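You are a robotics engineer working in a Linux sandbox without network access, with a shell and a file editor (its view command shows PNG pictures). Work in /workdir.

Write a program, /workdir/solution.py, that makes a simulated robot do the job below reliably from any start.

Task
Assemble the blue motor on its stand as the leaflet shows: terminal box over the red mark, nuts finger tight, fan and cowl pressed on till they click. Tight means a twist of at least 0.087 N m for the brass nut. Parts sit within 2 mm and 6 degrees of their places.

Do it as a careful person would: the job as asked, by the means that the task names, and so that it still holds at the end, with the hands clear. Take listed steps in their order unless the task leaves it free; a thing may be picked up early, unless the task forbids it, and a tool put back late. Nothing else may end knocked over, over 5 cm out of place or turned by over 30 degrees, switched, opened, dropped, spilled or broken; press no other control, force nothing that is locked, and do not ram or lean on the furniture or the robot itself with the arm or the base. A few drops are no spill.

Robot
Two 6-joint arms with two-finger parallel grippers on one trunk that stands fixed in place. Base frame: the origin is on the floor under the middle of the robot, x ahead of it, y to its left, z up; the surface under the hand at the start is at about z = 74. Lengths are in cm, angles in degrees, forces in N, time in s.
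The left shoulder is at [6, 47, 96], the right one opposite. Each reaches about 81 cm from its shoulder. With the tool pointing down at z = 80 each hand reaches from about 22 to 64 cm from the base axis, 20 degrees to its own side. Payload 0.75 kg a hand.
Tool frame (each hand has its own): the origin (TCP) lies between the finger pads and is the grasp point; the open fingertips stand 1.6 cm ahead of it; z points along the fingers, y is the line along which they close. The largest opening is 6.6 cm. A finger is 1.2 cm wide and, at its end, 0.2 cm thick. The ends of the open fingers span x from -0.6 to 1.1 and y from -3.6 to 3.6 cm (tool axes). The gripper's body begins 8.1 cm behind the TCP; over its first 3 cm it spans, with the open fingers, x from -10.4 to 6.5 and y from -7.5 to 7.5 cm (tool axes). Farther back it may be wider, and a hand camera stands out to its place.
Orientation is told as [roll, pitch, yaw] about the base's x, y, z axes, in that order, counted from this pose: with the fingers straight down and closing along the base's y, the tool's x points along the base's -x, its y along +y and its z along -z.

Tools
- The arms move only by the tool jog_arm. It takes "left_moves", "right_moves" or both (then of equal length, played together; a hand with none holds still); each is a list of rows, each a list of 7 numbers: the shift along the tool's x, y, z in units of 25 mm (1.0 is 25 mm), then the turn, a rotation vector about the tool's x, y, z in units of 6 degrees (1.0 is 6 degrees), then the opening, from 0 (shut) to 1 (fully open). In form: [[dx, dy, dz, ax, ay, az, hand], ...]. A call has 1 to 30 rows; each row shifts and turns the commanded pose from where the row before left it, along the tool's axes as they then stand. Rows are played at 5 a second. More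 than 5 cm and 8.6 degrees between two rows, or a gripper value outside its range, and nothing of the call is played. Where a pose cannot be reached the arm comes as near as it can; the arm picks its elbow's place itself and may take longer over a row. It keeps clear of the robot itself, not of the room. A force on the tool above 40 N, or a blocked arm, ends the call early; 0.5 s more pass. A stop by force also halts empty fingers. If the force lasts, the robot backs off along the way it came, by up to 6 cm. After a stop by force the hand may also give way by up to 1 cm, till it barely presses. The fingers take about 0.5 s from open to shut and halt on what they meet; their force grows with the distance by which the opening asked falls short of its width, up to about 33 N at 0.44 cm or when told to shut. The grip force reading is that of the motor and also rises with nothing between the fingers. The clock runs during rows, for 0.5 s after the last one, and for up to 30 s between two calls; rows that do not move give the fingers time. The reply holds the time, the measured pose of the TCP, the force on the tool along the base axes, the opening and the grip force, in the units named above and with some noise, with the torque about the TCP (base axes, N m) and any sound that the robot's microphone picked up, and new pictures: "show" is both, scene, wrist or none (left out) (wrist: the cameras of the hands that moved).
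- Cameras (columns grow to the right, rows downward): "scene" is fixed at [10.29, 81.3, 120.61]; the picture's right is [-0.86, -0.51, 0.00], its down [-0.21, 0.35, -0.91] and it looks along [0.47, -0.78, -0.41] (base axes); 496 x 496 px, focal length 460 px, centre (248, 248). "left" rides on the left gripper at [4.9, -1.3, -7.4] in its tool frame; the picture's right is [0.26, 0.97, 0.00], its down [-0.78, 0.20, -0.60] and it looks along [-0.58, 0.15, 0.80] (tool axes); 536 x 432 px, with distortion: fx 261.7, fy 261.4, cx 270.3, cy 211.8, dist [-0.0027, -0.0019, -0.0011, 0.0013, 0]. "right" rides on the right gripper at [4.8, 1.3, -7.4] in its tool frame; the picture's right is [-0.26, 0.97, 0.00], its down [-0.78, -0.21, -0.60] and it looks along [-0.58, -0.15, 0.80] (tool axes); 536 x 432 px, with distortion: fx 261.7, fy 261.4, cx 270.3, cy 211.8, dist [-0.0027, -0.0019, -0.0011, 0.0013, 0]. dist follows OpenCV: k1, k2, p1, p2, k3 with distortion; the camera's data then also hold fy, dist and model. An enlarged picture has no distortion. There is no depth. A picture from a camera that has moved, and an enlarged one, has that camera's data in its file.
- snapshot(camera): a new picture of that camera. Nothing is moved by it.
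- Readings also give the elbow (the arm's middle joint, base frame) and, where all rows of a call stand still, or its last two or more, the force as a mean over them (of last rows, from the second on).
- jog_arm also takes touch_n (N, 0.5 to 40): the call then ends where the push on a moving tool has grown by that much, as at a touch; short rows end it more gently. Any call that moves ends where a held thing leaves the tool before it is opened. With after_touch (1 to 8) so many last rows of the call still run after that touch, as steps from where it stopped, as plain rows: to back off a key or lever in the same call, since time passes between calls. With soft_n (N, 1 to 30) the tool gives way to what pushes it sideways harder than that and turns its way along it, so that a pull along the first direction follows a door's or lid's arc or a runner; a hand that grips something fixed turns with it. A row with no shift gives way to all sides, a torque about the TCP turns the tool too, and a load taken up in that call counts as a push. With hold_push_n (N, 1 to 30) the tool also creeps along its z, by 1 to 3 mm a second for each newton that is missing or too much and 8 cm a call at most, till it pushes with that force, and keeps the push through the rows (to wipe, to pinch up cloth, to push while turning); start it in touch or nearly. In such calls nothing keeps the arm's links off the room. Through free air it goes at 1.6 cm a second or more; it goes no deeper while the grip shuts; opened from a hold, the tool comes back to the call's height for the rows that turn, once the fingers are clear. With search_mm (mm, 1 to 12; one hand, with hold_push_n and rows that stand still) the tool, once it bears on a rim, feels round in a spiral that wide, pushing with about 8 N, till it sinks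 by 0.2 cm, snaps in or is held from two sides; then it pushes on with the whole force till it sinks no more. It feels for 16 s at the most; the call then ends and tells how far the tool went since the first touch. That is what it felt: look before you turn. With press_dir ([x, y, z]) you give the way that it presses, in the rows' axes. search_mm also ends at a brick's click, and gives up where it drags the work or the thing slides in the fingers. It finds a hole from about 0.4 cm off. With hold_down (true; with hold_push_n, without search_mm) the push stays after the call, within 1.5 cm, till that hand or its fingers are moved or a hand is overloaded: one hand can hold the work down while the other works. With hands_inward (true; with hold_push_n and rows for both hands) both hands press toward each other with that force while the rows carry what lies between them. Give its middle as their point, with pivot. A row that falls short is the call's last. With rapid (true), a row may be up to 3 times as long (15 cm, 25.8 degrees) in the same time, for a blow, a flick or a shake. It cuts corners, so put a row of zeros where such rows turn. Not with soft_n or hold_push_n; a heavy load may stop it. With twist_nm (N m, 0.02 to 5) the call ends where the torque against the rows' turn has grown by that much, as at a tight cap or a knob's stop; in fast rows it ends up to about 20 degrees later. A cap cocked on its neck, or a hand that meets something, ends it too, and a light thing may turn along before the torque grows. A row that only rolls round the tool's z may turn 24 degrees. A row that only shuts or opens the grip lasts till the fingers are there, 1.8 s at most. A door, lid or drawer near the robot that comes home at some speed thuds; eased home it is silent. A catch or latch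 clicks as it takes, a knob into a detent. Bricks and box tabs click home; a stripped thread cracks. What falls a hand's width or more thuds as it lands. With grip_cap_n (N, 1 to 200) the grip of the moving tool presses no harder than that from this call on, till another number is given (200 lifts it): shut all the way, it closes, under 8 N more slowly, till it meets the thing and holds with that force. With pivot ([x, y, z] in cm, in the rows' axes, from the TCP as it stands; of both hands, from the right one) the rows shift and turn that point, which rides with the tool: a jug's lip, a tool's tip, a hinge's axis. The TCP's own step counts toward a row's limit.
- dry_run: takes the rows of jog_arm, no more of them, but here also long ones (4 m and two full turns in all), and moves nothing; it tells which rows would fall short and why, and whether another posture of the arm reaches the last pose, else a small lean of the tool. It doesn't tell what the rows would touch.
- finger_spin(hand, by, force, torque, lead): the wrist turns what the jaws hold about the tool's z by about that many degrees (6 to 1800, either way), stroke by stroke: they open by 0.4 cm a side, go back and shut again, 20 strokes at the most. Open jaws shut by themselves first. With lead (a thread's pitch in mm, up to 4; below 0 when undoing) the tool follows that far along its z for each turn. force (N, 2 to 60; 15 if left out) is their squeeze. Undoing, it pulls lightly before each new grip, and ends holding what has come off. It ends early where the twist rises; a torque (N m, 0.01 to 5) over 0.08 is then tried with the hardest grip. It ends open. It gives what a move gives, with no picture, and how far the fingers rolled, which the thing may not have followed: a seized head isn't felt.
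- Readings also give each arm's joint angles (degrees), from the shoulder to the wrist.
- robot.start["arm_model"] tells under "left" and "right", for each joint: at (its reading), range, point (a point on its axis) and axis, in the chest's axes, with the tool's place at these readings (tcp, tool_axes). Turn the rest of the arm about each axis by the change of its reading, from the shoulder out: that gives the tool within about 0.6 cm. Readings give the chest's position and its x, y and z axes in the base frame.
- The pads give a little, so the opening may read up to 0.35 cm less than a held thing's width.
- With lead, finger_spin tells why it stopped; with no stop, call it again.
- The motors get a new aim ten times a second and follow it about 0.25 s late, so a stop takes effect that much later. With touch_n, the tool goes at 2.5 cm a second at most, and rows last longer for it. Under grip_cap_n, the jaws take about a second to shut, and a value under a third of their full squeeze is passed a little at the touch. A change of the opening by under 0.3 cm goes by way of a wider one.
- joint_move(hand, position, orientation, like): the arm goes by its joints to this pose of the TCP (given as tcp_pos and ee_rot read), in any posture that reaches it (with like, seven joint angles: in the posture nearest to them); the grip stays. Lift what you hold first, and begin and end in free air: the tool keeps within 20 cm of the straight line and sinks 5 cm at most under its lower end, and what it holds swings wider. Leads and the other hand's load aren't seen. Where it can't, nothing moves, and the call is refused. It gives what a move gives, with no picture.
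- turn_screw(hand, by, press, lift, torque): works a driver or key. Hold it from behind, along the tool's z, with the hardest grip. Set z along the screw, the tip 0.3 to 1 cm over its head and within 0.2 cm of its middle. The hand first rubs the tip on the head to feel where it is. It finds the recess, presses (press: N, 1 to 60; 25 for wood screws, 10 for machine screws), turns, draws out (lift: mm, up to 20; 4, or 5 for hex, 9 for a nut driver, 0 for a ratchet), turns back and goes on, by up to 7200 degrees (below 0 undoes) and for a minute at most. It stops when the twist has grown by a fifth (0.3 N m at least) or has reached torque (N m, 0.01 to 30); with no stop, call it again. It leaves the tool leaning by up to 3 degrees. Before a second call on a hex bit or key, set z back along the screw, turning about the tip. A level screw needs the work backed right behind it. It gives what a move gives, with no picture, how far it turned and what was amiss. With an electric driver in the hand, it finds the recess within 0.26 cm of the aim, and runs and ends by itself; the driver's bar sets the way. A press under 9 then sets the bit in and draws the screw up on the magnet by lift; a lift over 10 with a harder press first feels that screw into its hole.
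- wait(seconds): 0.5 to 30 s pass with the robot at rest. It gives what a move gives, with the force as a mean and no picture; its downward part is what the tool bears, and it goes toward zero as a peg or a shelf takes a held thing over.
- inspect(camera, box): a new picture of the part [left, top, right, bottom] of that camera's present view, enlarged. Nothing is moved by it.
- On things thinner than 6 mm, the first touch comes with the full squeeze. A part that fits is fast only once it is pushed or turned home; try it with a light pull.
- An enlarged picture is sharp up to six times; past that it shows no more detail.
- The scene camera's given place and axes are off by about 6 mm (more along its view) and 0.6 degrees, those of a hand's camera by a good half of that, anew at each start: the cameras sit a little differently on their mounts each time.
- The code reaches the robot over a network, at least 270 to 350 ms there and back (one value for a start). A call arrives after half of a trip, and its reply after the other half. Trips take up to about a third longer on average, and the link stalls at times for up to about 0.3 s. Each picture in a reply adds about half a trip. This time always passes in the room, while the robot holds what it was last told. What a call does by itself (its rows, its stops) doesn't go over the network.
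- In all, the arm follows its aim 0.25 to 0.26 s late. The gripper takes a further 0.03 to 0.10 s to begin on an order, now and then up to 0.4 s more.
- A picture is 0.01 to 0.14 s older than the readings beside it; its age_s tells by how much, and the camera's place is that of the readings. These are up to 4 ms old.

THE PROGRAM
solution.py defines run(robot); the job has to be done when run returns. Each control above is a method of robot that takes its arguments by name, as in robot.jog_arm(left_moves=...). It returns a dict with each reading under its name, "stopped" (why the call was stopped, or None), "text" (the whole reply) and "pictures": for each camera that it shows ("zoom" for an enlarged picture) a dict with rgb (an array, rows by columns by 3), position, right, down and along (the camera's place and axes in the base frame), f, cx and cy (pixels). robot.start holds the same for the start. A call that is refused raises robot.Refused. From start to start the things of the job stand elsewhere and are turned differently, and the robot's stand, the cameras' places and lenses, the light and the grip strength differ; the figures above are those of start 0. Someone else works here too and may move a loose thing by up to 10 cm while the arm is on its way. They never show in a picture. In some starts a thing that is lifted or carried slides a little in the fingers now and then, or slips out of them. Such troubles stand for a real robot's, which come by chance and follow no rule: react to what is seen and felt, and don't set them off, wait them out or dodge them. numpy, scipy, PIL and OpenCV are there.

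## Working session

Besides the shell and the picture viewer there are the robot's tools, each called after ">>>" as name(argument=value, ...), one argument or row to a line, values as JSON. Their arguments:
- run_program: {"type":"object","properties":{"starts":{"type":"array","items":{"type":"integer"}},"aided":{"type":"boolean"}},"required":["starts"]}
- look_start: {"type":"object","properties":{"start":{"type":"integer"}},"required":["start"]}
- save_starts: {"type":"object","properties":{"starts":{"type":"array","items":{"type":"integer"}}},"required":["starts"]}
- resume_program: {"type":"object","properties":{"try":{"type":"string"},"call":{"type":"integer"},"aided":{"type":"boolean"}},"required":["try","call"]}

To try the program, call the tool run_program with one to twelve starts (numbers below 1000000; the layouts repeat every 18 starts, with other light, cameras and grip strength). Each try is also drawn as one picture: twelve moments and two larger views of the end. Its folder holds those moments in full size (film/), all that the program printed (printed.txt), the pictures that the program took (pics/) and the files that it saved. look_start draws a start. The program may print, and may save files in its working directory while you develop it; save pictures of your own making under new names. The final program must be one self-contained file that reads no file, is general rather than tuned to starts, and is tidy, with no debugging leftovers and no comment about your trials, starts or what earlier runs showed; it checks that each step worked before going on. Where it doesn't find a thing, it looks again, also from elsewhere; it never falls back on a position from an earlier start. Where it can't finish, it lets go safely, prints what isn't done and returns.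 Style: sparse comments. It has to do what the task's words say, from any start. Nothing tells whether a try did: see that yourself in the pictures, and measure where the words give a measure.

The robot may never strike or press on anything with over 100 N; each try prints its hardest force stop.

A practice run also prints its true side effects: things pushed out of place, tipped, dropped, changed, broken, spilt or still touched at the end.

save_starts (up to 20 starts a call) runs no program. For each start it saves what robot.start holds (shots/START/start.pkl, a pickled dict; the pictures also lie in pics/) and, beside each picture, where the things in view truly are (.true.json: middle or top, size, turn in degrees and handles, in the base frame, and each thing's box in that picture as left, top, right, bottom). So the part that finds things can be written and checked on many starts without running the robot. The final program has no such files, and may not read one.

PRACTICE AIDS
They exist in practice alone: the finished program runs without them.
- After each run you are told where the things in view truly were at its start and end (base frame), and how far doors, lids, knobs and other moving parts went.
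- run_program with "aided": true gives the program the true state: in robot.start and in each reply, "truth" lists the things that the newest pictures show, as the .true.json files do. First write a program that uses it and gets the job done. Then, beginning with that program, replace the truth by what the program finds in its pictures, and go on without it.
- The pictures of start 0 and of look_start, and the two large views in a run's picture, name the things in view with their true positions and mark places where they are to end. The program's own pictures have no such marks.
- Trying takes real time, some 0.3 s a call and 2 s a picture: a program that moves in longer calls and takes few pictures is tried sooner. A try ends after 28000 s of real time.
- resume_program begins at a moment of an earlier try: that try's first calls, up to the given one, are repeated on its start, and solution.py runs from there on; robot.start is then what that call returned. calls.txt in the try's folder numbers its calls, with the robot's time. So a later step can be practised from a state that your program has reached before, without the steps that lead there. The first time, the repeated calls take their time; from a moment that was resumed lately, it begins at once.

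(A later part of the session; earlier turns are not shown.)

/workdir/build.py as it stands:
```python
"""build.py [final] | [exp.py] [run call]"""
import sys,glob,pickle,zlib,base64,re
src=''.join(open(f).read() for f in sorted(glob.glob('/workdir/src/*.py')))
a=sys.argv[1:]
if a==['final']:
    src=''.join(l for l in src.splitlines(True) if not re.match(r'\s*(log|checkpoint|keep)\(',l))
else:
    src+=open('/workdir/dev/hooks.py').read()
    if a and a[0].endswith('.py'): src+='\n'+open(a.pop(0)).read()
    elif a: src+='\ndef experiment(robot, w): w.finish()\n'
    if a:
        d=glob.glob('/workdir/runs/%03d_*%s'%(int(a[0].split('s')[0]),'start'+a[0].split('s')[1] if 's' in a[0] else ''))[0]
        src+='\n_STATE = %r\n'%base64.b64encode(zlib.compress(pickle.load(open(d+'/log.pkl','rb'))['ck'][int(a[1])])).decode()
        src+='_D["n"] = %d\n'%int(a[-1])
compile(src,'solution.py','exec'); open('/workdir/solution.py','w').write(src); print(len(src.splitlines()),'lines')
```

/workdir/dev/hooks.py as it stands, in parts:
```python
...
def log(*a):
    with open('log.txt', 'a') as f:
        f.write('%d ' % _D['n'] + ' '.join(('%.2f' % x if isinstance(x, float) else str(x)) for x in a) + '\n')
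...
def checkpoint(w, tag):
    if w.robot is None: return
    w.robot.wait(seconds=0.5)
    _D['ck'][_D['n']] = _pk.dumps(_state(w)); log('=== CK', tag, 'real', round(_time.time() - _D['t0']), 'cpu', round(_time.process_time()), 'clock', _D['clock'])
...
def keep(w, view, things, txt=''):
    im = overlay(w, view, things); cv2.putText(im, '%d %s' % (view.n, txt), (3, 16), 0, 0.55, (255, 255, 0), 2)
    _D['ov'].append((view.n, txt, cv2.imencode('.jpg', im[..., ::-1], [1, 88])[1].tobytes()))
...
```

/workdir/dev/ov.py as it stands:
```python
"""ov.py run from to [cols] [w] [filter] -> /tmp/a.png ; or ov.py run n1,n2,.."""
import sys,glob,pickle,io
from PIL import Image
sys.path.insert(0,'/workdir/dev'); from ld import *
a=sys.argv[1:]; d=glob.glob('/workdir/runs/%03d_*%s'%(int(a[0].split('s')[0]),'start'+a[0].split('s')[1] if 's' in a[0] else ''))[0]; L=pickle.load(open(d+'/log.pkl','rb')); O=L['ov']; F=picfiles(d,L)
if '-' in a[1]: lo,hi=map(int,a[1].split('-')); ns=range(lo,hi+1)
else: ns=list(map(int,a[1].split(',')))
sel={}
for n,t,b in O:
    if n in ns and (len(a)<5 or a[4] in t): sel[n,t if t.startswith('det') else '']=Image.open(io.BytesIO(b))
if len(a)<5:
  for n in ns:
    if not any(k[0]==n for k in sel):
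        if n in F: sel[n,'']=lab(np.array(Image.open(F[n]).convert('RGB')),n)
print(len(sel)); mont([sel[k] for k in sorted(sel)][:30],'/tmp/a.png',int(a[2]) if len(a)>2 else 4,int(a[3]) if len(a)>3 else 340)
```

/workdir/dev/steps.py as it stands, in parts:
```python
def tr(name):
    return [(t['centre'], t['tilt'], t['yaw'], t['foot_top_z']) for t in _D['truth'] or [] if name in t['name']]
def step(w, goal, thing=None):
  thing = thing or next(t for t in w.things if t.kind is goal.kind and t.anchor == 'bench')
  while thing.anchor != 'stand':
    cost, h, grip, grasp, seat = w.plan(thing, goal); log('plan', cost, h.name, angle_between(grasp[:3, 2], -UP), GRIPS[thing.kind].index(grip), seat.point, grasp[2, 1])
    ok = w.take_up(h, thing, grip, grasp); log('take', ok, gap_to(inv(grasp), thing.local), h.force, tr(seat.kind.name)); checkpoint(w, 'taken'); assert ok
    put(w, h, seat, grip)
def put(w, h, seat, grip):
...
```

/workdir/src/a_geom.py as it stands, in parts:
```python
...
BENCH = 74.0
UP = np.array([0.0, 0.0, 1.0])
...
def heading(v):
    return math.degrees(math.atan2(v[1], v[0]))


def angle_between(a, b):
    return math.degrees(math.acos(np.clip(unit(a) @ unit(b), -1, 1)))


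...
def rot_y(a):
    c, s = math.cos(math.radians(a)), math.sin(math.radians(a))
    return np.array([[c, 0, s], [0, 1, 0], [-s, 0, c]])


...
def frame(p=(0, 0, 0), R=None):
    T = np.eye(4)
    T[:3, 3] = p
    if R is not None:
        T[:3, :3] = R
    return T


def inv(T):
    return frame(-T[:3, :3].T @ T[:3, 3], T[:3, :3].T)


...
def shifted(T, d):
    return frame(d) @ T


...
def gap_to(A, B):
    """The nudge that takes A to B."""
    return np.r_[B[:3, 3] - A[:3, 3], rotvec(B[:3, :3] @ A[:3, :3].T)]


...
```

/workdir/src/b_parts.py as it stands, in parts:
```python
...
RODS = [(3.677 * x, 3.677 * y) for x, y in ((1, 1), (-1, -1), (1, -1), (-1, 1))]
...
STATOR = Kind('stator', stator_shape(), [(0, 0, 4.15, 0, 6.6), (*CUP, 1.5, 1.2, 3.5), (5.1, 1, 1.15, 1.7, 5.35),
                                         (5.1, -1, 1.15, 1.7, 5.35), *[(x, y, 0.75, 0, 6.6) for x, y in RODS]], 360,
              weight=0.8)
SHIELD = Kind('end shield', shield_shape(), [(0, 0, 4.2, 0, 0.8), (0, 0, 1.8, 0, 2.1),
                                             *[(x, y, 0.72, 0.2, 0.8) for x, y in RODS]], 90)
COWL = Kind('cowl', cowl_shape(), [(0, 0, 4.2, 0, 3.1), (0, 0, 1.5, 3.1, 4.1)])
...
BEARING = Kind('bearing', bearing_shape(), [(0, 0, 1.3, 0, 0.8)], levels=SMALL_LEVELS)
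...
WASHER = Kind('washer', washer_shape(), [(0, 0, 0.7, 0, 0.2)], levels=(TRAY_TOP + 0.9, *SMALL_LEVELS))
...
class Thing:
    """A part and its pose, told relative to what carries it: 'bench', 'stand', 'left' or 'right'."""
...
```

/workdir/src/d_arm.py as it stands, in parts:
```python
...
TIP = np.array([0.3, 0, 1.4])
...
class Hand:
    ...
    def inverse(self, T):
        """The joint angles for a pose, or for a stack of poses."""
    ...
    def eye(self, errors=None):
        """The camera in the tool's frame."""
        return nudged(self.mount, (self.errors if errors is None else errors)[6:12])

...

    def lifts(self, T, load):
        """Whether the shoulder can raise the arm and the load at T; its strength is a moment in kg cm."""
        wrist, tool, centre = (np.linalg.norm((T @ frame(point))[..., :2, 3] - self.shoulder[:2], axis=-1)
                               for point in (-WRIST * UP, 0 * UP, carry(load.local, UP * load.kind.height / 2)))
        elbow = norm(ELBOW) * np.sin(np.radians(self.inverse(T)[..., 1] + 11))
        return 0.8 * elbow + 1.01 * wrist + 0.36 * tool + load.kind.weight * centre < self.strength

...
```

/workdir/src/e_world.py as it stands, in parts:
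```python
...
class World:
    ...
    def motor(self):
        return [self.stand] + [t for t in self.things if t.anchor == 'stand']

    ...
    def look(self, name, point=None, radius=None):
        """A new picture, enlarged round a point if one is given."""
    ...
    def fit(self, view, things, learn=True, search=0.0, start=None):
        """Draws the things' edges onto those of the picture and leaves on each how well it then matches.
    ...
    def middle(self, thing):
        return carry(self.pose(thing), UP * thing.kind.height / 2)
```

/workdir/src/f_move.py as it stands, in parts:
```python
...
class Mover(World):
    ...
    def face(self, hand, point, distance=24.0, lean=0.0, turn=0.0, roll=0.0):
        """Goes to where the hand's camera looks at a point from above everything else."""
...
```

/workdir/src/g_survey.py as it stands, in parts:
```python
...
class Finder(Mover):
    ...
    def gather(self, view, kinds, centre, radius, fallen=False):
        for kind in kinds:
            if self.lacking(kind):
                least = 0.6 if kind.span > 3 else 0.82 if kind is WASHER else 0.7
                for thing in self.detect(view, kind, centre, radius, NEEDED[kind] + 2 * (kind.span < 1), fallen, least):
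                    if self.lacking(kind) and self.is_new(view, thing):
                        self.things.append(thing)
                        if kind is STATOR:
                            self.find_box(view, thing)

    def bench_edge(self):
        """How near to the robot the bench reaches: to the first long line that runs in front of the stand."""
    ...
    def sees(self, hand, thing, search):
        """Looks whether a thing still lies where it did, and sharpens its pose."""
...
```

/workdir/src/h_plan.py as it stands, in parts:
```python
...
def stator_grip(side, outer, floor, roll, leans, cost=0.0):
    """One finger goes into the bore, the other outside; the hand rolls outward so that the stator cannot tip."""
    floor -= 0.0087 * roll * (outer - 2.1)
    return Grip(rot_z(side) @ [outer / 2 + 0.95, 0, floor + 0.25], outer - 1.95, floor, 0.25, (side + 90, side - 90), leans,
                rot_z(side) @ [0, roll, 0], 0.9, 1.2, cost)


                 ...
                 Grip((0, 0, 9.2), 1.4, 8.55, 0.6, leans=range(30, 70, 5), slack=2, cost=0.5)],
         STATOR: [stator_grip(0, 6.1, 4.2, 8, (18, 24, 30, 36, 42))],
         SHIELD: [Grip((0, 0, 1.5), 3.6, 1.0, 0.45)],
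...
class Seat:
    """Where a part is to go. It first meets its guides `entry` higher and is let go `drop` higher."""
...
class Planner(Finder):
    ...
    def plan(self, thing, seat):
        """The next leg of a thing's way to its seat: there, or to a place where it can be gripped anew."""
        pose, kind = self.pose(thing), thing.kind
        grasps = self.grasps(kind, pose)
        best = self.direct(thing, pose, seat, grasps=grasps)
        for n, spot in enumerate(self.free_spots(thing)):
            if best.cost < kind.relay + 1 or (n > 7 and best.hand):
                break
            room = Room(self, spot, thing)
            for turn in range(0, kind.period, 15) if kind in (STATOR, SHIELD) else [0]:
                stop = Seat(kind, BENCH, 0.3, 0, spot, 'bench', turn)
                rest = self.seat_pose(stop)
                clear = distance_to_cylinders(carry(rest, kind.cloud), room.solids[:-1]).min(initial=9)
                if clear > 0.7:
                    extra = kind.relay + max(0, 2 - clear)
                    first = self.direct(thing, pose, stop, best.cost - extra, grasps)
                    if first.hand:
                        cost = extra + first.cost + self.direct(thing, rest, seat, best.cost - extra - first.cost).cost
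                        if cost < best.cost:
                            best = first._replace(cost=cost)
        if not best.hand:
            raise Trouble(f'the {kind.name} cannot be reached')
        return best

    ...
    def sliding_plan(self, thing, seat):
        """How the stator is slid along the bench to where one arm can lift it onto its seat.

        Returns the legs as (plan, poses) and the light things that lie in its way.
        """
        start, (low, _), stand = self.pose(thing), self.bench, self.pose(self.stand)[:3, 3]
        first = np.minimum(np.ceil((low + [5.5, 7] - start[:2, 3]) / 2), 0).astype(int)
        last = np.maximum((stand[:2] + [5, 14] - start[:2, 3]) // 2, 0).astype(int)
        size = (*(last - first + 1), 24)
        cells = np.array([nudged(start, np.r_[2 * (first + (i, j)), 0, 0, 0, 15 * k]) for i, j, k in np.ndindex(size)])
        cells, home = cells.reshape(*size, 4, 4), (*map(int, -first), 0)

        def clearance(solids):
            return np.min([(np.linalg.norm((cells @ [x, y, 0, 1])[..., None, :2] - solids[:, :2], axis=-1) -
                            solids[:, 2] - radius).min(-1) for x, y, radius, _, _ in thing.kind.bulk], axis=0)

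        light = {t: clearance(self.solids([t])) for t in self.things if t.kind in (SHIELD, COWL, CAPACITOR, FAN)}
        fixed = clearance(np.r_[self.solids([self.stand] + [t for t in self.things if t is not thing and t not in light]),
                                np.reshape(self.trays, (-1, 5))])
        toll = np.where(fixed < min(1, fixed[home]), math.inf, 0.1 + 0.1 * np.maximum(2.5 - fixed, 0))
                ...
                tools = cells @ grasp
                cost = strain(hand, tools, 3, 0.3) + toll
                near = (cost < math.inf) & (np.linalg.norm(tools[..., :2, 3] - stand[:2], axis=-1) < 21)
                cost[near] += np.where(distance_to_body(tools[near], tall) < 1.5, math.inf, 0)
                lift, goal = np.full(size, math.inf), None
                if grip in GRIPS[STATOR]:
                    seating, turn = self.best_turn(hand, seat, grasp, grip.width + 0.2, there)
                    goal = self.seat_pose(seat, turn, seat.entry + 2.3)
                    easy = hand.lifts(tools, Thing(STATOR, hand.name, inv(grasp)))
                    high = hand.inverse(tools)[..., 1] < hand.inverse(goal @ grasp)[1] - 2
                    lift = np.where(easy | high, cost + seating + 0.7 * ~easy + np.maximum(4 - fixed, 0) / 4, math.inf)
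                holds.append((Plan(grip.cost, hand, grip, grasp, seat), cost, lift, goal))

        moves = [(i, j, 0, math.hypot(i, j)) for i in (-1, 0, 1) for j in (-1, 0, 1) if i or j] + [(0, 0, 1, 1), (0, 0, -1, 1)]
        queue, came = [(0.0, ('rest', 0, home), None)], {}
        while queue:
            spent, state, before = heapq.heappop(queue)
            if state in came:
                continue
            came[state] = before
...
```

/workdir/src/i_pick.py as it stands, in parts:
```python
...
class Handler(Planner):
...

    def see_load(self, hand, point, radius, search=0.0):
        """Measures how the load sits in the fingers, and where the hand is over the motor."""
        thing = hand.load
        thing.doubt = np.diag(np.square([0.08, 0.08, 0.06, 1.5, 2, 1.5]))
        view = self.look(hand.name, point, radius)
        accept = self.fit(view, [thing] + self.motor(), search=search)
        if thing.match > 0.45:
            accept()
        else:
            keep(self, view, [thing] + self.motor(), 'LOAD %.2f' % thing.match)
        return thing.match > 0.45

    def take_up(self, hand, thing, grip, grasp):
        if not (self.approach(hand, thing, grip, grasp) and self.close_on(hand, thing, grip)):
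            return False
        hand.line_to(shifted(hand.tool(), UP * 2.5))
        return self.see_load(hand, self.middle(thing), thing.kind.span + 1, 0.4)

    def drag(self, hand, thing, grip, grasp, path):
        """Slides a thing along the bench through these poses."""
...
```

```bash
cd /workdir && python - <<'EOF'
p='src/i_pick.py'; s=open(p).read()
a=s.index('    def see_load'); b=s.index('    def take_up')
s=s[:a]+'''    def see_load(self, hand, point, radius):
        """Measures how the load sits in the fingers, and where the hand is over the motor. It may have slid or swung."""
        thing, held = hand.load, hand.load.local
        view, best = self.look(hand.name, point, radius), (0.45, held, None)
        lever = np.eye(6)
        lever[:3, 3:] = np.radians(np.cross(np.eye(3), held[:3, 3] - TIP)).T
        for loose, swung in ((0, 0), (1, 0), (1, 6), (1, -6)):
            thing.local = frame(TIP, rot_y(swung)) @ shifted(held, -TIP)
            thing.doubt = lever * np.square([0.3, 0.1, 0.3, 2, 5, 2] if loose else [0.08, 0.08, 0.06, 1.5, 2, 1.5]) @ lever.T
            accept = self.fit(view, [thing] + self.motor(), search=0.8 * loose)
            log('   load', loose, swung, thing.match, thing.tint, thing.seen)
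            if thing.match - 0.05 * loose > best[0]:
                best = (thing.match - 0.05 * loose, thing.local, accept)
        thing.match, thing.local, accept = best
        if accept:
            accept()
        else:
            keep(self, view, [thing] + self.motor(), 'LOAD')
        return accept is not None

'''+s[b:]
s=s.replace("thing.kind.span + 1, 0.4)","thing.kind.span + 1)")
open(p,'w').write(s)
p='src/d_arm.py'; s=open(p).read()
s=s.replace("def lifts(self, T, load):","def lifts(self, T, load, reserve=0.0):").replace("load.kind.weight * centre < self.strength","load.kind.weight * centre < self.strength - reserve")
open(p,'w').write(s)
p='src/h_plan.py'; s=open(p).read()
s=s.replace('''                    easy = hand.lifts(tools, Thing(STATOR, hand.name, inv(grasp)))
                    high = hand.inverse(tools)[..., 1] < hand.inverse(goal @ grasp)[1] - 2
                    lift = np.where(easy | high, cost + seating + 0.7 * ~easy + np.maximum(4 - fixed, 0) / 4, math.inf)
''','''                    easy = hand.lifts(tools, Thing(STATOR, hand.name, inv(grasp)), 2 * reserve)
                    high = hand.inverse(tools)[..., 1] < hand.inverse(goal @ grasp)[1] - 2 - 1.5 * reserve
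                    lift = np.where(easy | high, cost + grip.cost + seating + 0.7 * ~easy + np.maximum(4 - fixed, 0) / 4,
                                    math.inf)
''')
s=s.replace('''        cells, home = cells.reshape(*size, 4, 4), (*map(int, -first), 0)
''','''        cells, home, reserve = cells.reshape(*size, 4, 4), (*map(int, -first), 0), np.ones(size)
        reserve[home] = 0
''')
s=s.replace("STATOR: [stator_grip(0, 6.1, 4.2, 8, (18, 24, 30, 36, 42))]","STATOR: [stator_grip(0, 6.1, 4.2, 8, (18, 24, 30, 36)), stator_grip(0, 6.1, 4.2, 8, (42,), 1.0)]")
open(p,'w').write(s)
EOF
cat dev/steps.py > dev/x9.py; cat >> dev/x9.py <<'EOF'
def experiment(robot, w):
    hi = w.bench.max(0); lo = w.bench.min(0)
    for h in w.hands.values(): h.drift = 99; h.strength = 120
    w.bench = (np.minimum(lo, [w.bench_edge() + .5, 0]), hi); log(w.bench)
    t = next(t for t in w.things if t.kind is STATOR); seat = Seat(STATOR, 0, 8.05, .9)
    for _ in range(4):
        legs, way = w.sliding_plan(t, seat)
        log('legs', [(p.hand.name, angle_between(p.grasp[:3, 2], -UP), P[-1][:2, 3], heading(P[-1][:, 0])) for p, P in legs], [x.kind.name for x in way])
        (_, h, grip, grasp, _), P = legs[0]
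        if len(legs) == 1: break
        log('drag', w.drag(h, t, grip, grasp, P), t.local[:3, 3], heading(t.local[:, 0]))
        w.sees(h, t, 1.0); log('seen', t.local[:3, 3], heading(t.local[:, 0]), tr('stator')); checkpoint(w, 'dragged')
    ok = w.take_up(h, t, grip, grasp); log('take', ok, gap_to(inv(grasp), t.local), h.force, tr('stator')); checkpoint(w, 'taken'); assert ok
    put(w, h, seat, grip)
EOF
python dev/t17.py 4 15; python build.py dev/x9.py 26 165
```

```text
4 (44,-7,-34) R3/g2>(32,-21,-34) R42/g1>(32,-21,-34) [] 5s
15 (58,-19,-169) R3/g2>(58,-19,176) R42/g1>(58,-19,176) [] 4s
1748 lines
```

>>> resume_program(
  try="026_start4",
  call=165,
  aided=true,
)

```text
start 4: the program ran to its end; ended at 474 s after 77 calls; force stops 0; side effects: none; picture: runs/038_start4/film.png
truly, at the start (base frame, cm): rotor middle [45.7, 30.3, 80.7], turned -137.0 degrees; spacer ring middle [32.2, 43.7, 75.9], turned -78.0 degrees; ball bearing middle [33.0, 37.7, 75.4], turned -78.0 degrees; ball bearing middle [34.2, 31.8, 75.4], turned -78.0 degrees; stator middle [45.7, -6.6, 77.3], turned 56.0 degrees; end shield middle [28.5, 10.2, 75.1], turned -34.0 degrees; run capacitor middle [28.4, -4.9, 76.6], turned 180.0 degrees; tie rod washer middle [35.7, 45.6, 76.0], turned -78.0 degrees; tie rod washer middle [36.7, 40.9, 76.0], turned -78.0 degrees; tie rod washer middle [37.6, 36.2, 76.0], turned -78.0 degrees; tie rod washer middle [38.6, 31.5, 76.0], turned -78.0 degrees; cooling fan middle [51.1, 41.8, 75.0], turned -102.0 degrees; fan cowl middle [54.4, -25.3, 76.1], turned -66.0 degrees; brass nut middle [27.9, 44.0, 75.5], turned -78.0 degrees; brass nut middle [28.8, 39.3, 75.5], turned -61.0 degrees; brass nut middle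 [29.8, 34.6, 75.5], turned -44.0 degrees
truly, at the end (base frame, cm): rotor middle [44.5, 12.9, 81.5], turned -151.0 degrees; ball bearing middle [33.0, 37.7, 75.4], turned -78.0 degrees; stator middle [43.7, 11.5, 81.4], turned -91.0 degrees; end shield middle [28.5, 10.2, 75.1], turned -34.0 degrees; run capacitor middle [28.4, -4.9, 76.6], turned 180.0 degrees; tie rod washer middle [35.7, 45.6, 76.0], turned -78.0 degrees; tie rod washer middle [36.7, 40.9, 76.0], turned -78.0 degrees; tie rod washer middle [37.6, 36.2, 76.0], turned -78.0 degrees; tie rod washer middle [38.6, 31.5, 76.0], turned -78.0 degrees; cooling fan middle [51.1, 41.8, 75.0], turned -102.0 degrees; fan cowl middle [54.4, -25.3, 76.1], turned -66.0 degrees; brass nut middle [27.9, 44.0, 75.5], turned -78.0 degrees; brass nut middle [28.8, 39.3, 75.5], turned -61.0 degrees; brass nut middle [29.8, 34.6, 75.5], turned -44.0 degrees; brass nut middle [30.7, 29.9, 75.5], turned -27.0 degrees; motor flange middle [44.6, 13.0, 81.8], turned -90.0 degrees
```

```bash
cd /workdir && grep -v "   off\|   load" runs/038_start4/log.txt | cut -c1-230 | sed 's/np.float64//g; s/array//g'; python dev/ov.py 38 166-250 4 340
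```

```text
170 edge 0.38 22.70
170 (([ 21.89, -29.44]), ([58.84, 46.5 ]))
170 legs [('right', 3.0000000021866167, ([ 31.9 , -21.17]), -33.94189623058998), ('right', 42.61561478991412, ([ 31.9 , -21.17]), -33.94189623058998)] []
173 sees stator 0.78 0.90 0.84
173   fit right stator 0.78/0.84 d [-0.01  0.02 -0.04 -0.03  0.15  0.04]
173 box [-0.44 -0.65  0.65  0.  ]
175 sees stator 0.77 0.86 0.62
175   fit right stator 0.77/0.62 d [-0.04  0.03 -0.08 -0.02  0.13  0.02]
175 box [0. 0. 0. 0.]
180 gap 4.13 for 4.15
183 drag True [ 31.89 -20.42  74.  ] -32.98
184 sees stator 0.79 0.82 0.56
184   fit right stator 0.79/0.56 d [-0.12 -0.03 -0.07 -0.07  0.04  0.32]
184 box [0. 0. 0. 0.]
184 seen [ 31.77 -20.45  73.93] -32.66 [([33.4, -19.9, 77.3], 0, 57.0, [74.0, 80.6])]
185 === CK dragged real 30 cpu 6 clock 351.00
185 legs [('right', 42.61561478991412, ([ 31.77, -20.45]), -32.65855921732896)] []
188 sees stator 0.81 0.89 1.00
188   fit right stator 0.81/1.00 d [ 0.04 -0.   -0.06 -0.07  0.1  -0.33]
188 box [ 0.26 -1.23  1.23  0.  ]
190 sees stator 0.77 0.60 0.58
190   fit right stator 0.77/0.58 d [ 0.18 -0.06 -0.01 -0.21 -0.31  0.24]
190 box [0. 0. 0. 0.]
195 gap 4.25 for 4.15
197   fit right stator 0.68/0.39 d [ 0.08 -0.23 -0.08  0.18 -1.06  0.91]
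197 take True [-0.43  0.36  0.5  -2.07 -5.    1.42] [  8.9   6.3 -14.7] [([33.6, -19.7, 79.9], 5, 58.0, [76.0, 83.8])]
198 === CK taken real 51 cpu 11 clock 384.30
198 bring inf 0
202   fit right stator 0.64/0.42 stand 0.80/0.07 d [ 0.24  0.34  0.13  3.38 -1.4   0.88]
207   fit right stator 0.66/0.46 stand 0.78/0.07 d [-0.    0.01  0.03  0.26  0.01  0.05]
213 === CK hover real 80 cpu 12 clock 423.40
213    sink 0.39 [-1.  -0.7 -8.4] [-0.07  0.  ]
214    sink 0.17 [ 9.8 12.   0.6] [-0.09  0.05]
215    sink 0.17 [-1.3 -2.2 -5. ] [-0.09  0.05]
216    sink 0.17 [ 4.4  5.  -2.6] [-0.08  0.06]
217    sink 0.18 [6.8 7.9 3. ] [-0.06  0.12]
218    sink 0.16 [ 7.8 10.8  2.7] [-0.06  0.09]
219    sink 0.16 [7.2 9.2 1.6] [-0.06  0.09]
220    sink 0.14 [7.5 9.7 4.3] [-0.06  0.09]
220    sink 6.99 [7.5 9.7 4.3] [44.05 13.27]
221    sink 6.99 [6.  8.9 5.9] [44.05 13.29]
222    sink 5.80 [ 1.2  1.9 -7.8] [43.98 12.92]
223    sink 5.41 [ 5.3  8.5 -7.7] [44.   12.95]
224    sink 5.17 [ 3.1  4.8 -6.6] [44.04 13.02]
225    sink 4.31 [ 4.9  6.4 -7.3] [43.95 12.95]
226    sink 3.60 [ 6.4  9.6 -7.1] [43.92 12.92]
227    sink 3.26 [ 4.2  6.7 -7. ] [43.92 12.91]
228    sink 2.63 [ 6.3  9.3 -6.7] [43.9 12.9]
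229    sink 2.44 [ 3.   5.5 -6.5] [43.87 12.91]
230    sink 2.01 [ 1.7  1.8 -6.3] [43.86 12.92]
231    sink 1.63 [ 2.3  1.9 -5.5] [43.88 12.91]
232    sink 1.18 [ 4.4  7.3 -5.6] [43.88 13.01]
233    sink 0.84 [ 1.6  2.  -4.4] [43.9  13.01]
234    sink 0.28 [ 5.2  7.8 -4.6] [43.88 13.04]
235    sink 0.22 [ 0.4  1.7 -4.2] [43.87 13.04]
236    sink -0.03 [-3.  -3.  -4.1] [43.87 13.04]
237   fit right stator 0.65/0.46 stand 0.51/0.10 rotor 0.13/0.06 d [ 0.01 -0.01 -0.01 -0.3  -0.03 -0.  ]
237 thread True [-0.12 -0.03  0.83  1.4   0.08 -0.01] [([43.7, 11.5, 82.2], 2, -90.0, [78.7, 85.6])]
238 === CK down real 129 cpu 12 clock 467.40
241   fit right stator 0.70/0.47 stand 0.51/0.12 rotor 0.74/0.20 d [-0.02 -0.05  0.01  0.25 -0.14 -0.68]
241 placed [ 0.01  0.03  0.   -0.26  0.14 -0.68] [([43.7, 11.5, 81.4], 0, -91.0, [78.1, 84.7])]
242 === CK placed real 133 cpu 13 clock 473.40
242 END real 133 cpu 13 clock 473.40
11
```

View /tmp/a.png

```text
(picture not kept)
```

```bash
cd /workdir
cat dev/steps.py > dev/x10.py; cat >> dev/x10.py <<'EOF'
def experiment(robot, w):
    step(w, Seat(BEARING, 6.3, 3.8, .1))
    step(w, Seat(SHIELD, 6.38, 2.7))
EOF
python build.py dev/x10.py 38 242
```

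```text
1737 lines
```

>>> resume_program(
  try="038_start4",
  call=242,
  aided=true,
)

```text
start 4: the program ran to its end; ended at 619 s after 89 calls; force stops 0; side effects: none; picture: runs/039_start4/film.png
truly, at the start (base frame, cm): rotor middle [45.7, 30.3, 80.7], turned -137.0 degrees; spacer ring middle [32.2, 43.7, 75.9], turned -78.0 degrees; ball bearing middle [33.0, 37.7, 75.4], turned -78.0 degrees; ball bearing middle [34.2, 31.8, 75.4], turned -78.0 degrees; stator middle [45.7, -6.6, 77.3], turned 56.0 degrees; end shield middle [28.5, 10.2, 75.1], turned -34.0 degrees; run capacitor middle [28.4, -4.9, 76.6], turned 180.0 degrees; tie rod washer middle [35.7, 45.6, 76.0], turned -78.0 degrees; tie rod washer middle [36.7, 40.9, 76.0], turned -78.0 degrees; tie rod washer middle [37.6, 36.2, 76.0], turned -78.0 degrees; tie rod washer middle [38.6, 31.5, 76.0], turned -78.0 degrees; cooling fan middle [51.1, 41.8, 75.0], turned -102.0 degrees; fan cowl middle [54.4, -25.3, 76.1], turned -66.0 degrees; brass nut middle [27.9, 44.0, 75.5], turned -78.0 degrees; brass nut middle [28.8, 39.3, 75.5], turned -61.0 degrees; brass nut middle [29.8, 34.6, 75.5], turned -44.0 degrees
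truly, at the end (base frame, cm): rotor middle [44.6, 12.9, 81.5], turned -151.0 degrees; ball bearing middle [44.6, 12.9, 84.9], turned -110.0 degrees; ball bearing middle [44.6, 12.9, 78.9], turned -92.0 degrees; stator middle [43.7, 11.5, 81.4], turned -91.0 degrees; end shield middle [44.6, 12.9, 85.4], turned 0.0 degrees; run capacitor middle [28.4, -4.9, 76.6], turned 180.0 degrees; tie rod washer middle [35.7, 45.6, 76.0], turned -78.0 degrees; tie rod washer middle [36.7, 40.9, 76.0], turned -78.0 degrees; tie rod washer middle [37.6, 36.2, 76.0], turned -78.0 degrees; tie rod washer middle [38.6, 31.5, 76.0], turned -78.0 degrees; cooling fan middle [51.1, 41.8, 75.0], turned -102.0 degrees; fan cowl middle [54.4, -25.3, 76.1], turned -66.0 degrees; brass nut middle [27.9, 44.0, 75.5], turned -78.0 degrees; brass nut middle [28.8, 39.3, 75.5], turned -61.0 degrees; brass nut middle [29.8, 34.6, 75.5], turned -44.0 degrees; brass nut middle [30.7, 29.9, 75.5], turned -27.0 degrees
```

```bash
cd /workdir && cat > dev/lg.sh <<'EOF'
#!/bin/bash
# lg.sh RUN [from to] [all]
f=$(ls -d /workdir/runs/$(printf %03d ${1%%s*})_*$( [[ $1 == *s* ]] && echo start${1##*s}) | head -1)/log.txt
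awk -v a=${2:-0} -v b=${3:-99999} '($1+0>=a && $1+0<=b) || $1+0==0' $f | if [ -z "$4" ]; then grep -v "   off\|   load\|   sink\|box \["; else cat; fi | sed 's/np.float64//g; s/array//g' | cut -c1-${W:-220}
EOF
chmod +x dev/lg.sh; dev/lg.sh 39; python dev/ov.py 39 243-400 4 340
```

```text
242 plan 2.51 left 0.00 0 [0.  0.  6.3] 0.00
247 sees bearing 0.81 0.98 1.00
247   fit left bearin 0.81/1.00 d [ 0.01 -0.04  0.04  0.   -0.12 -0.75]
249 sees bearing 0.88 0.98 1.00
249   fit left bearin 0.88/1.00 d [ 0.   -0.09 -0.08  0.01  0.04  0.3 ]
253 gap 2.48 for 2.60
255   fit left bearin 0.86/0.85 d [ 0.04 -0.   -0.04  0.16  0.07 -0.  ]
255 take True [-0.04  0.01  0.07 -0.08  0.49 -0.6 ] [ 0.1  0.5 -5.5] [([33.3, 37.6, 78.1], 1, -79.0, [77.7, 78.5]), ([44.6, 12.9, 78.9], 0, -92.0, [78.5, 79.3])]
256 === CK taken real 127 cpu 1 clock 498.30
256 bring 0.64 150
258   fit left bearin 0.84/0.85 stand 0.67/0.22 stator 0.83/0.54 rotor 0.64/0.69 d [ 0.06  0.   -0.1  -0.4  -0.32  0.31]
261   fit left bearin 0.87/0.85 stand 0.65/0.21 stator 0.82/0.54 rotor 0.60/0.72 d [ 0.03 -0.01 -0.02 -0.12 -0.16  0.03]
270 === CK hover real 144 cpu 3 clock 523.20
289   fit left bearin 0.92/0.60 stator 0.75/0.31 rotor 0.52/0.46 d [ 0.01  0.01  0.   -0.14  0.01  0.01]
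289 thread True [ 0.05 -0.09  0.07 -1.83 -2.02 -0.66] [([44.6, 12.9, 85.0], 2, -109.0, [84.5, 85.4]), ([44.6, 12.9, 78.9], 0, -92.0, [78.5, 79.3])]
290 === CK down real 176 cpu 3 clock 553.00
293   fit left bearin 0.96/0.75 stator 0.80/0.32 rotor 0.44/0.48 d [ 0.07 -0.08  0.06 -0.51 -0.49 -0.01]
293 placed [-0.06  0.07  0.05  0.51  0.49  0.  ] [([44.6, 12.9, 84.9], 0, -109.0, [84.5, 85.3]), ([44.6, 12.9, 78.9], 0, -92.0, [78.5, 79.3])]
294 === CK placed real 179 cpu 3 clock 558.90
294 plan 0.24 left 0.00 0 [0.   0.   6.38] 0.00
298 sees end shield 0.90 0.99 1.00
298   fit left end sh 0.90/1.00 d [ 0.   -0.02  0.21 -0.02 -0.17  0.03]
300 sees end shield 0.83 0.99 0.86
300   fit left end sh 0.83/0.86 d [-0.01 -0.05 -0.06 -0.08 -0.02  0.  ]
304 gap 3.63 for 3.60
306   fit left end sh 0.79/0.77 d [ 0.01 -0.06 -0.07  0.31 -0.06  0.03]
306 take True [-0.18 -0.01  0.02 -0.12 -0.04 -0.21] [ 0.  -0.6 -5.5] [([28.7, 10.1, 77.6], 0, -33.0, [76.5, 78.7])]
307 === CK taken real 192 cpu 4 clock 580.50
307 bring 0.17 270
309   fit left end sh 0.76/0.76 stand 0.62/0.18 stator 0.73/0.38 d [ 0.    0.03 -0.01  0.35 -0.11  0.19]
313   fit left end sh 0.74/0.76 stand 0.64/0.17 stator 0.68/0.31 d [ 0.01  0.   -0.01 -0.28  0.13 -0.03]
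316 === CK hover real 205 cpu 6 clock 596.30
326   fit left end sh 0.74/0.68 stand 0.66/0.23 stator 0.73/0.25 rotor 0.64/0.18 d [-0.    0.02  0.01  0.56  0.59  0.28]
326 thread True [ 0.   -0.05  0.03  0.66  1.02  0.44] [([44.6, 12.9, 85.4], 0, 0.0, [84.3, 86.4])]
327 === CK down real 227 cpu 6 clock 613.50
330   fit left end sh 0.75/0.73 stand 0.68/0.24 stator 0.68/0.25 rotor 0.71/0.18 d [ 0.   -0.03  0.08  0.67  0.16  0.34]
330 placed [ 0.    0.03  0.08 -0.67 -0.16  0.35] [([44.6, 12.9, 85.4], 0, 0.0, [84.3, 86.4])]
331 === CK placed real 234 cpu 7 clock 619.20
331 END real 234 cpu 7 clock 619.20
14
```

View /tmp/a.png

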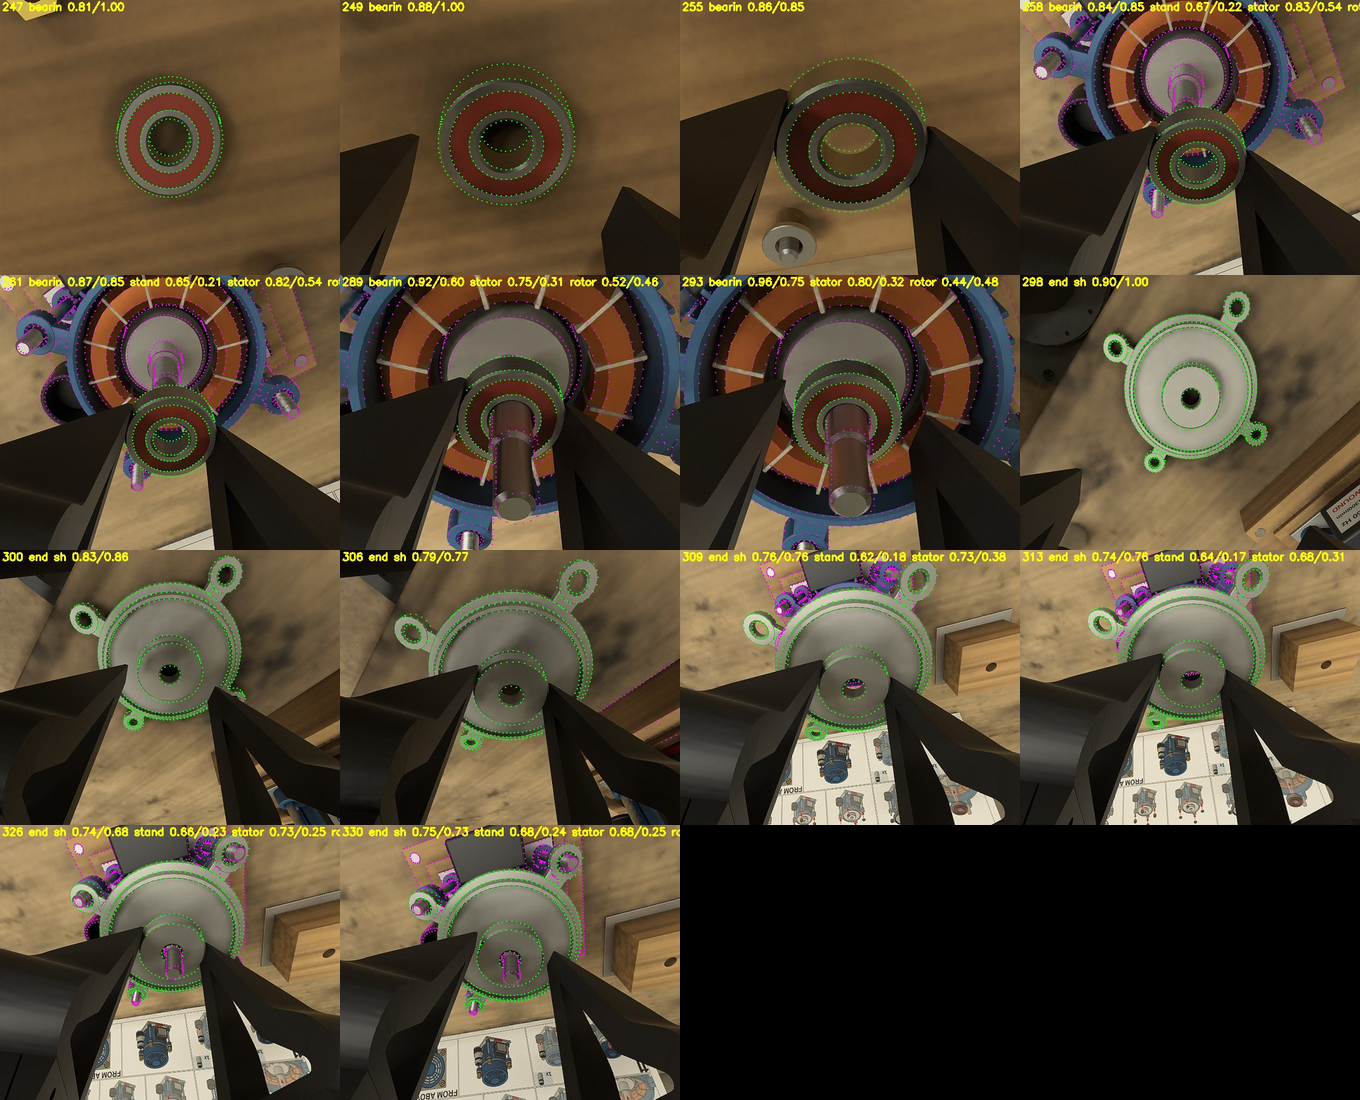

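```bash
cd /workdir
sed -i 's/0.82 if kind is WASHER/0.74 if kind is WASHER/' src/g_survey.py
python - <<'EOF'
p='/workdir/src/b_parts.py'; s=open(p).read()
s=s.replace("*[(x, y, 0.72, 0.2, 0.8) for x, y in RODS]], 90)","*[(x, y, 0.72, 0.2, 0.8) for x, y in RODS]], 90, (BENCH + 0.13,))")
open(p,'w').write(s)
p='/workdir/src/h_plan.py'; s=open(p).read()
s=s.replace("stop = Seat(kind, BENCH, 0.3, 0, spot, 'bench', turn)","stop = Seat(kind, min(kind.levels), 0.3, 0, spot, 'bench', turn)")
open(p,'w').write(s)
EOF
cat dev/steps.py > dev/x11.py; cat >> dev/x11.py <<'EOF'
def experiment(robot, w):
    h = w.hands['left']; spot = np.mean([w.middle(t) for t in w.things if t.kind is WASHER], 0)
    w.face(h, spot, 24, 5); w.gather(w.look('left', spot, 10), [WASHER], spot, 12)
    for rod in RODS: step(w, Seat(WASHER, 7.18, .87, .3, rod))
EOF
python build.py dev/x11.py 39 331
```

```text
1738 lines
```

>>> resume_program(
  try="039_start4",
  call=331,
  aided=true,
)

```text
start 4: the program ran to its end; ended at 684 s after 37 calls; force stops 0; side effects: none; picture: runs/040_start4/film.png
truly, at the start (base frame, cm): rotor middle [45.7, 30.3, 80.7], turned -137.0 degrees; spacer ring middle [32.2, 43.7, 75.9], turned -78.0 degrees; ball bearing middle [33.0, 37.7, 75.4], turned -78.0 degrees; ball bearing middle [34.2, 31.8, 75.4], turned -78.0 degrees; stator middle [45.7, -6.6, 77.3], turned 56.0 degrees; end shield middle [28.5, 10.2, 75.1], turned -34.0 degrees; run capacitor middle [28.4, -4.9, 76.6], turned 180.0 degrees; tie rod washer middle [35.7, 45.6, 76.0], turned -78.0 degrees; tie rod washer middle [36.7, 40.9, 76.0], turned -78.0 degrees; tie rod washer middle [37.6, 36.2, 76.0], turned -78.0 degrees; tie rod washer middle [38.6, 31.5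, 76.0], turned -78.0 degrees; cooling fan middle [51.1, 41.8, 75.0], turned -102.0 degrees; fan cowl middle [54.4, -25.3, 76.1], turned -66.0 degrees; brass nut middle [27.9, 44.0, 75.5], turned -78.0 degrees; brass nut middle [28.8, 39.3, 75.5], turned -61.0 degrees; brass nut middle [29.8, 34.6, 75.5], turned -44.0 degrees
truly, at the end (base frame, cm): rotor middle [44.6, 12.9, 81.5], turned -151.0 degrees; ball bearing middle [44.6, 13.0, 84.9], turned -111.0 degrees; stator middle [43.8, 11.5, 81.4], turned -91.0 degrees; end shield middle [44.6, 13.0, 85.4], turned 0.0 degrees; run capacitor middle [28.4, -4.9, 76.6], turned 180.0 degrees; tie rod washer middle [35.7, 45.6, 76.0], turned -78.0 degrees; tie rod washer middle [36.7, 40.9, 76.0], turned -78.0 degrees; tie rod washer middle [40.8, 9.4, 85.9], turned -134.0 degrees; tie rod washer middle [38.6, 31.5, 76.0], turned -78.0 degrees; cooling fan middle [51.1, 41.8, 75.0], turned -102.0 degrees; fan cowl middle [54.4, -25.3, 76.1], turned -66.0 degrees; brass nut middle [27.9, 44.0, 75.5], turned -78.0 degrees; brass nut middle [28.9, 39.3, 75.5], turned -61.0 degrees; brass nut middle [29.8, 34.6, 75.5], turned -44.0 degrees; brass nut middle [30.8, 29.9, 75.5], turned -27.0 degrees; peg board middle [33.3, 37.8, 75.2], turned -78.0 degrees
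Traceback (most recent call last):
  File "solution.py", line 1706, in run
    experiment(r, w)
    ~~~~~~~~~~^^^^^^
  File "solution.py", line 1735, in experiment
    for rod in RODS: step(w, Seat(WASHER, 7.18, .87, .3, rod))
                     ~~~~^^^^^^^^^^^^^^^^^^^^^^^^^^^^^^^^^^^^^
  File "solution.py", line 1721, in step
    ok = w.take_up(h, thing, grip, grasp); log('take', ok, gap_to(inv(grasp), thing.local), h.force, tr(seat.kind.name)); checkpoint(w, 'taken'); assert ok
                                                                                                                                                         ^^
AssertionError
```

```bash
cd /workdir && W=170 dev/lg.sh 40; python dev/ov.py 40 332-500 6 260
```

```text
335   detect washer [([35.4, 45.8, 75.8], 0.92), ([37.3, 36.4, 75.8], 0.9), ([36.3, 41.1, 75.8], 0.87), ([38.2, 31.7, 75.8], 0.86)] 0.2s
335 plan 0.69 left 0.00 0 [3.68 3.68 7.18] 0.00
337 sees washer 0.57 0.98 1.00
337   fit left washer 0.57/1.00 d [ 0.16 -0.08 -0.17 -0.02  0.05 -0.01]
339 sees washer 0.92 0.98 1.00
339   fit left washer 0.92/1.00 d [ 0.14 -0.07 -0.2   0.01  0.1   0.  ]
344 gap 1.20 for 1.40
346   fit left washer 0.97/0.58 d [ 0.15  0.04  0.05 -0.5  -0.88  0.08]
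346 take True [-0.32  0.08 -0.17  0.36 -0.91 -0.51] [-0.3  0.6 -5.3] [([35.7, 45.6, 76.0], 0, -78.0, [75.9, 76.1]), ([36.7, 40.9, 76.0], 0, -78.0, [75.9, 76.1]), ([38.0, 
347 === CK taken real 126 cpu 2 clock 646.60
347 bring 1.40 150
349   fit left washer 0.95/0.56 stand 0.70/0.12 stator 0.65/0.13 end sh 0.69/0.25 rotor 0.72/0.06 d [ 0.03  0.05 -0.01 -0.23 -0.53  0.1 ]
352   fit left washer 0.96/0.58 stand 0.64/0.11 stator 0.67/0.13 end sh 0.68/0.21 rotor 0.57/0.05 d [ 0.01 -0.   -0.01 -0.21 -0.15 -0.02]
355 === CK hover real 138 cpu 3 clock 662.10
360   fit left washer 0.90/0.53 stand 0.57/0.07 stator 0.71/0.10 end sh 0.54/0.07 d [ 0.06 -0.03 -0.1  -0.52 -0.46  0.03]
360 thread True [ 0.1  -0.02  0.39 -5.33 -5.17 -0.09] [([35.7, 45.6, 76.0], 0, -78.0, [75.9, 76.1]), ([36.7, 40.9, 76.0], 0, -78.0, [75.9, 76.1]), ([40.7, 9.4, 86.2], 7, 
361 === CK down real 148 cpu 4 clock 670.40
364   fit left washer 0.62/0.89 stand 0.49/0.09 stator 0.68/0.18 end sh 0.70/0.13 d [ 0.2   0.   -0.09  0.91 -3.06  0.01]
364 placed [-0.19 -0.01 -0.1  -0.92  3.05  0.02] [([35.7, 45.6, 76.0], 0, -78.0, [75.9, 76.1]), ([36.7, 40.9, 76.0], 0, -78.0, [75.9, 76.1]), ([40.8, 9.4, 85.9], 63, -134
365 === CK placed real 155 cpu 4 clock 676.30
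365 plan 0.72 left 0.00 0 [-3.68 -3.68  7.18] 0.00
367 sees washer 0.54 0.98 1.00
367 take False [  34.99   45.82   74.34    0.   -179.96    0.06] [7.  0.5 0.7] [([35.7, 45.6, 76.0], 0, -78.0, [75.9, 76.1]), ([36.7, 40.9, 76.0], 0, -78.0, [75.9, 76.1])
368 === CK taken real 158 cpu 4 clock 683.40
368 Traceback (most recent call last):
  File "solution.py", line 1706, in run
    experiment(r, w)
    ~~~~~~~~~~^^^^^^
  File "solution.py", line 1735, in experiment
    for rod in RODS: step(w, Seat(WASHER, 7.18, .87, .3, rod))
                     ~~~~^^^^^^^^^^^^^^^^^^^^^^^^^^^^^^^^^^^^^
  File "solution.py", line 1721, in step
    ok = w.take_up(h, thing, grip, grasp); log('take', ok, gap_to(inv(grasp), thing.local), h.force, tr(seat.kind.name)); checkpoint(w, 'taken'); assert ok
                                                                                                                                                         ^^
AssertionError

368 END real 158 cpu 4 clock 683.40
9
```

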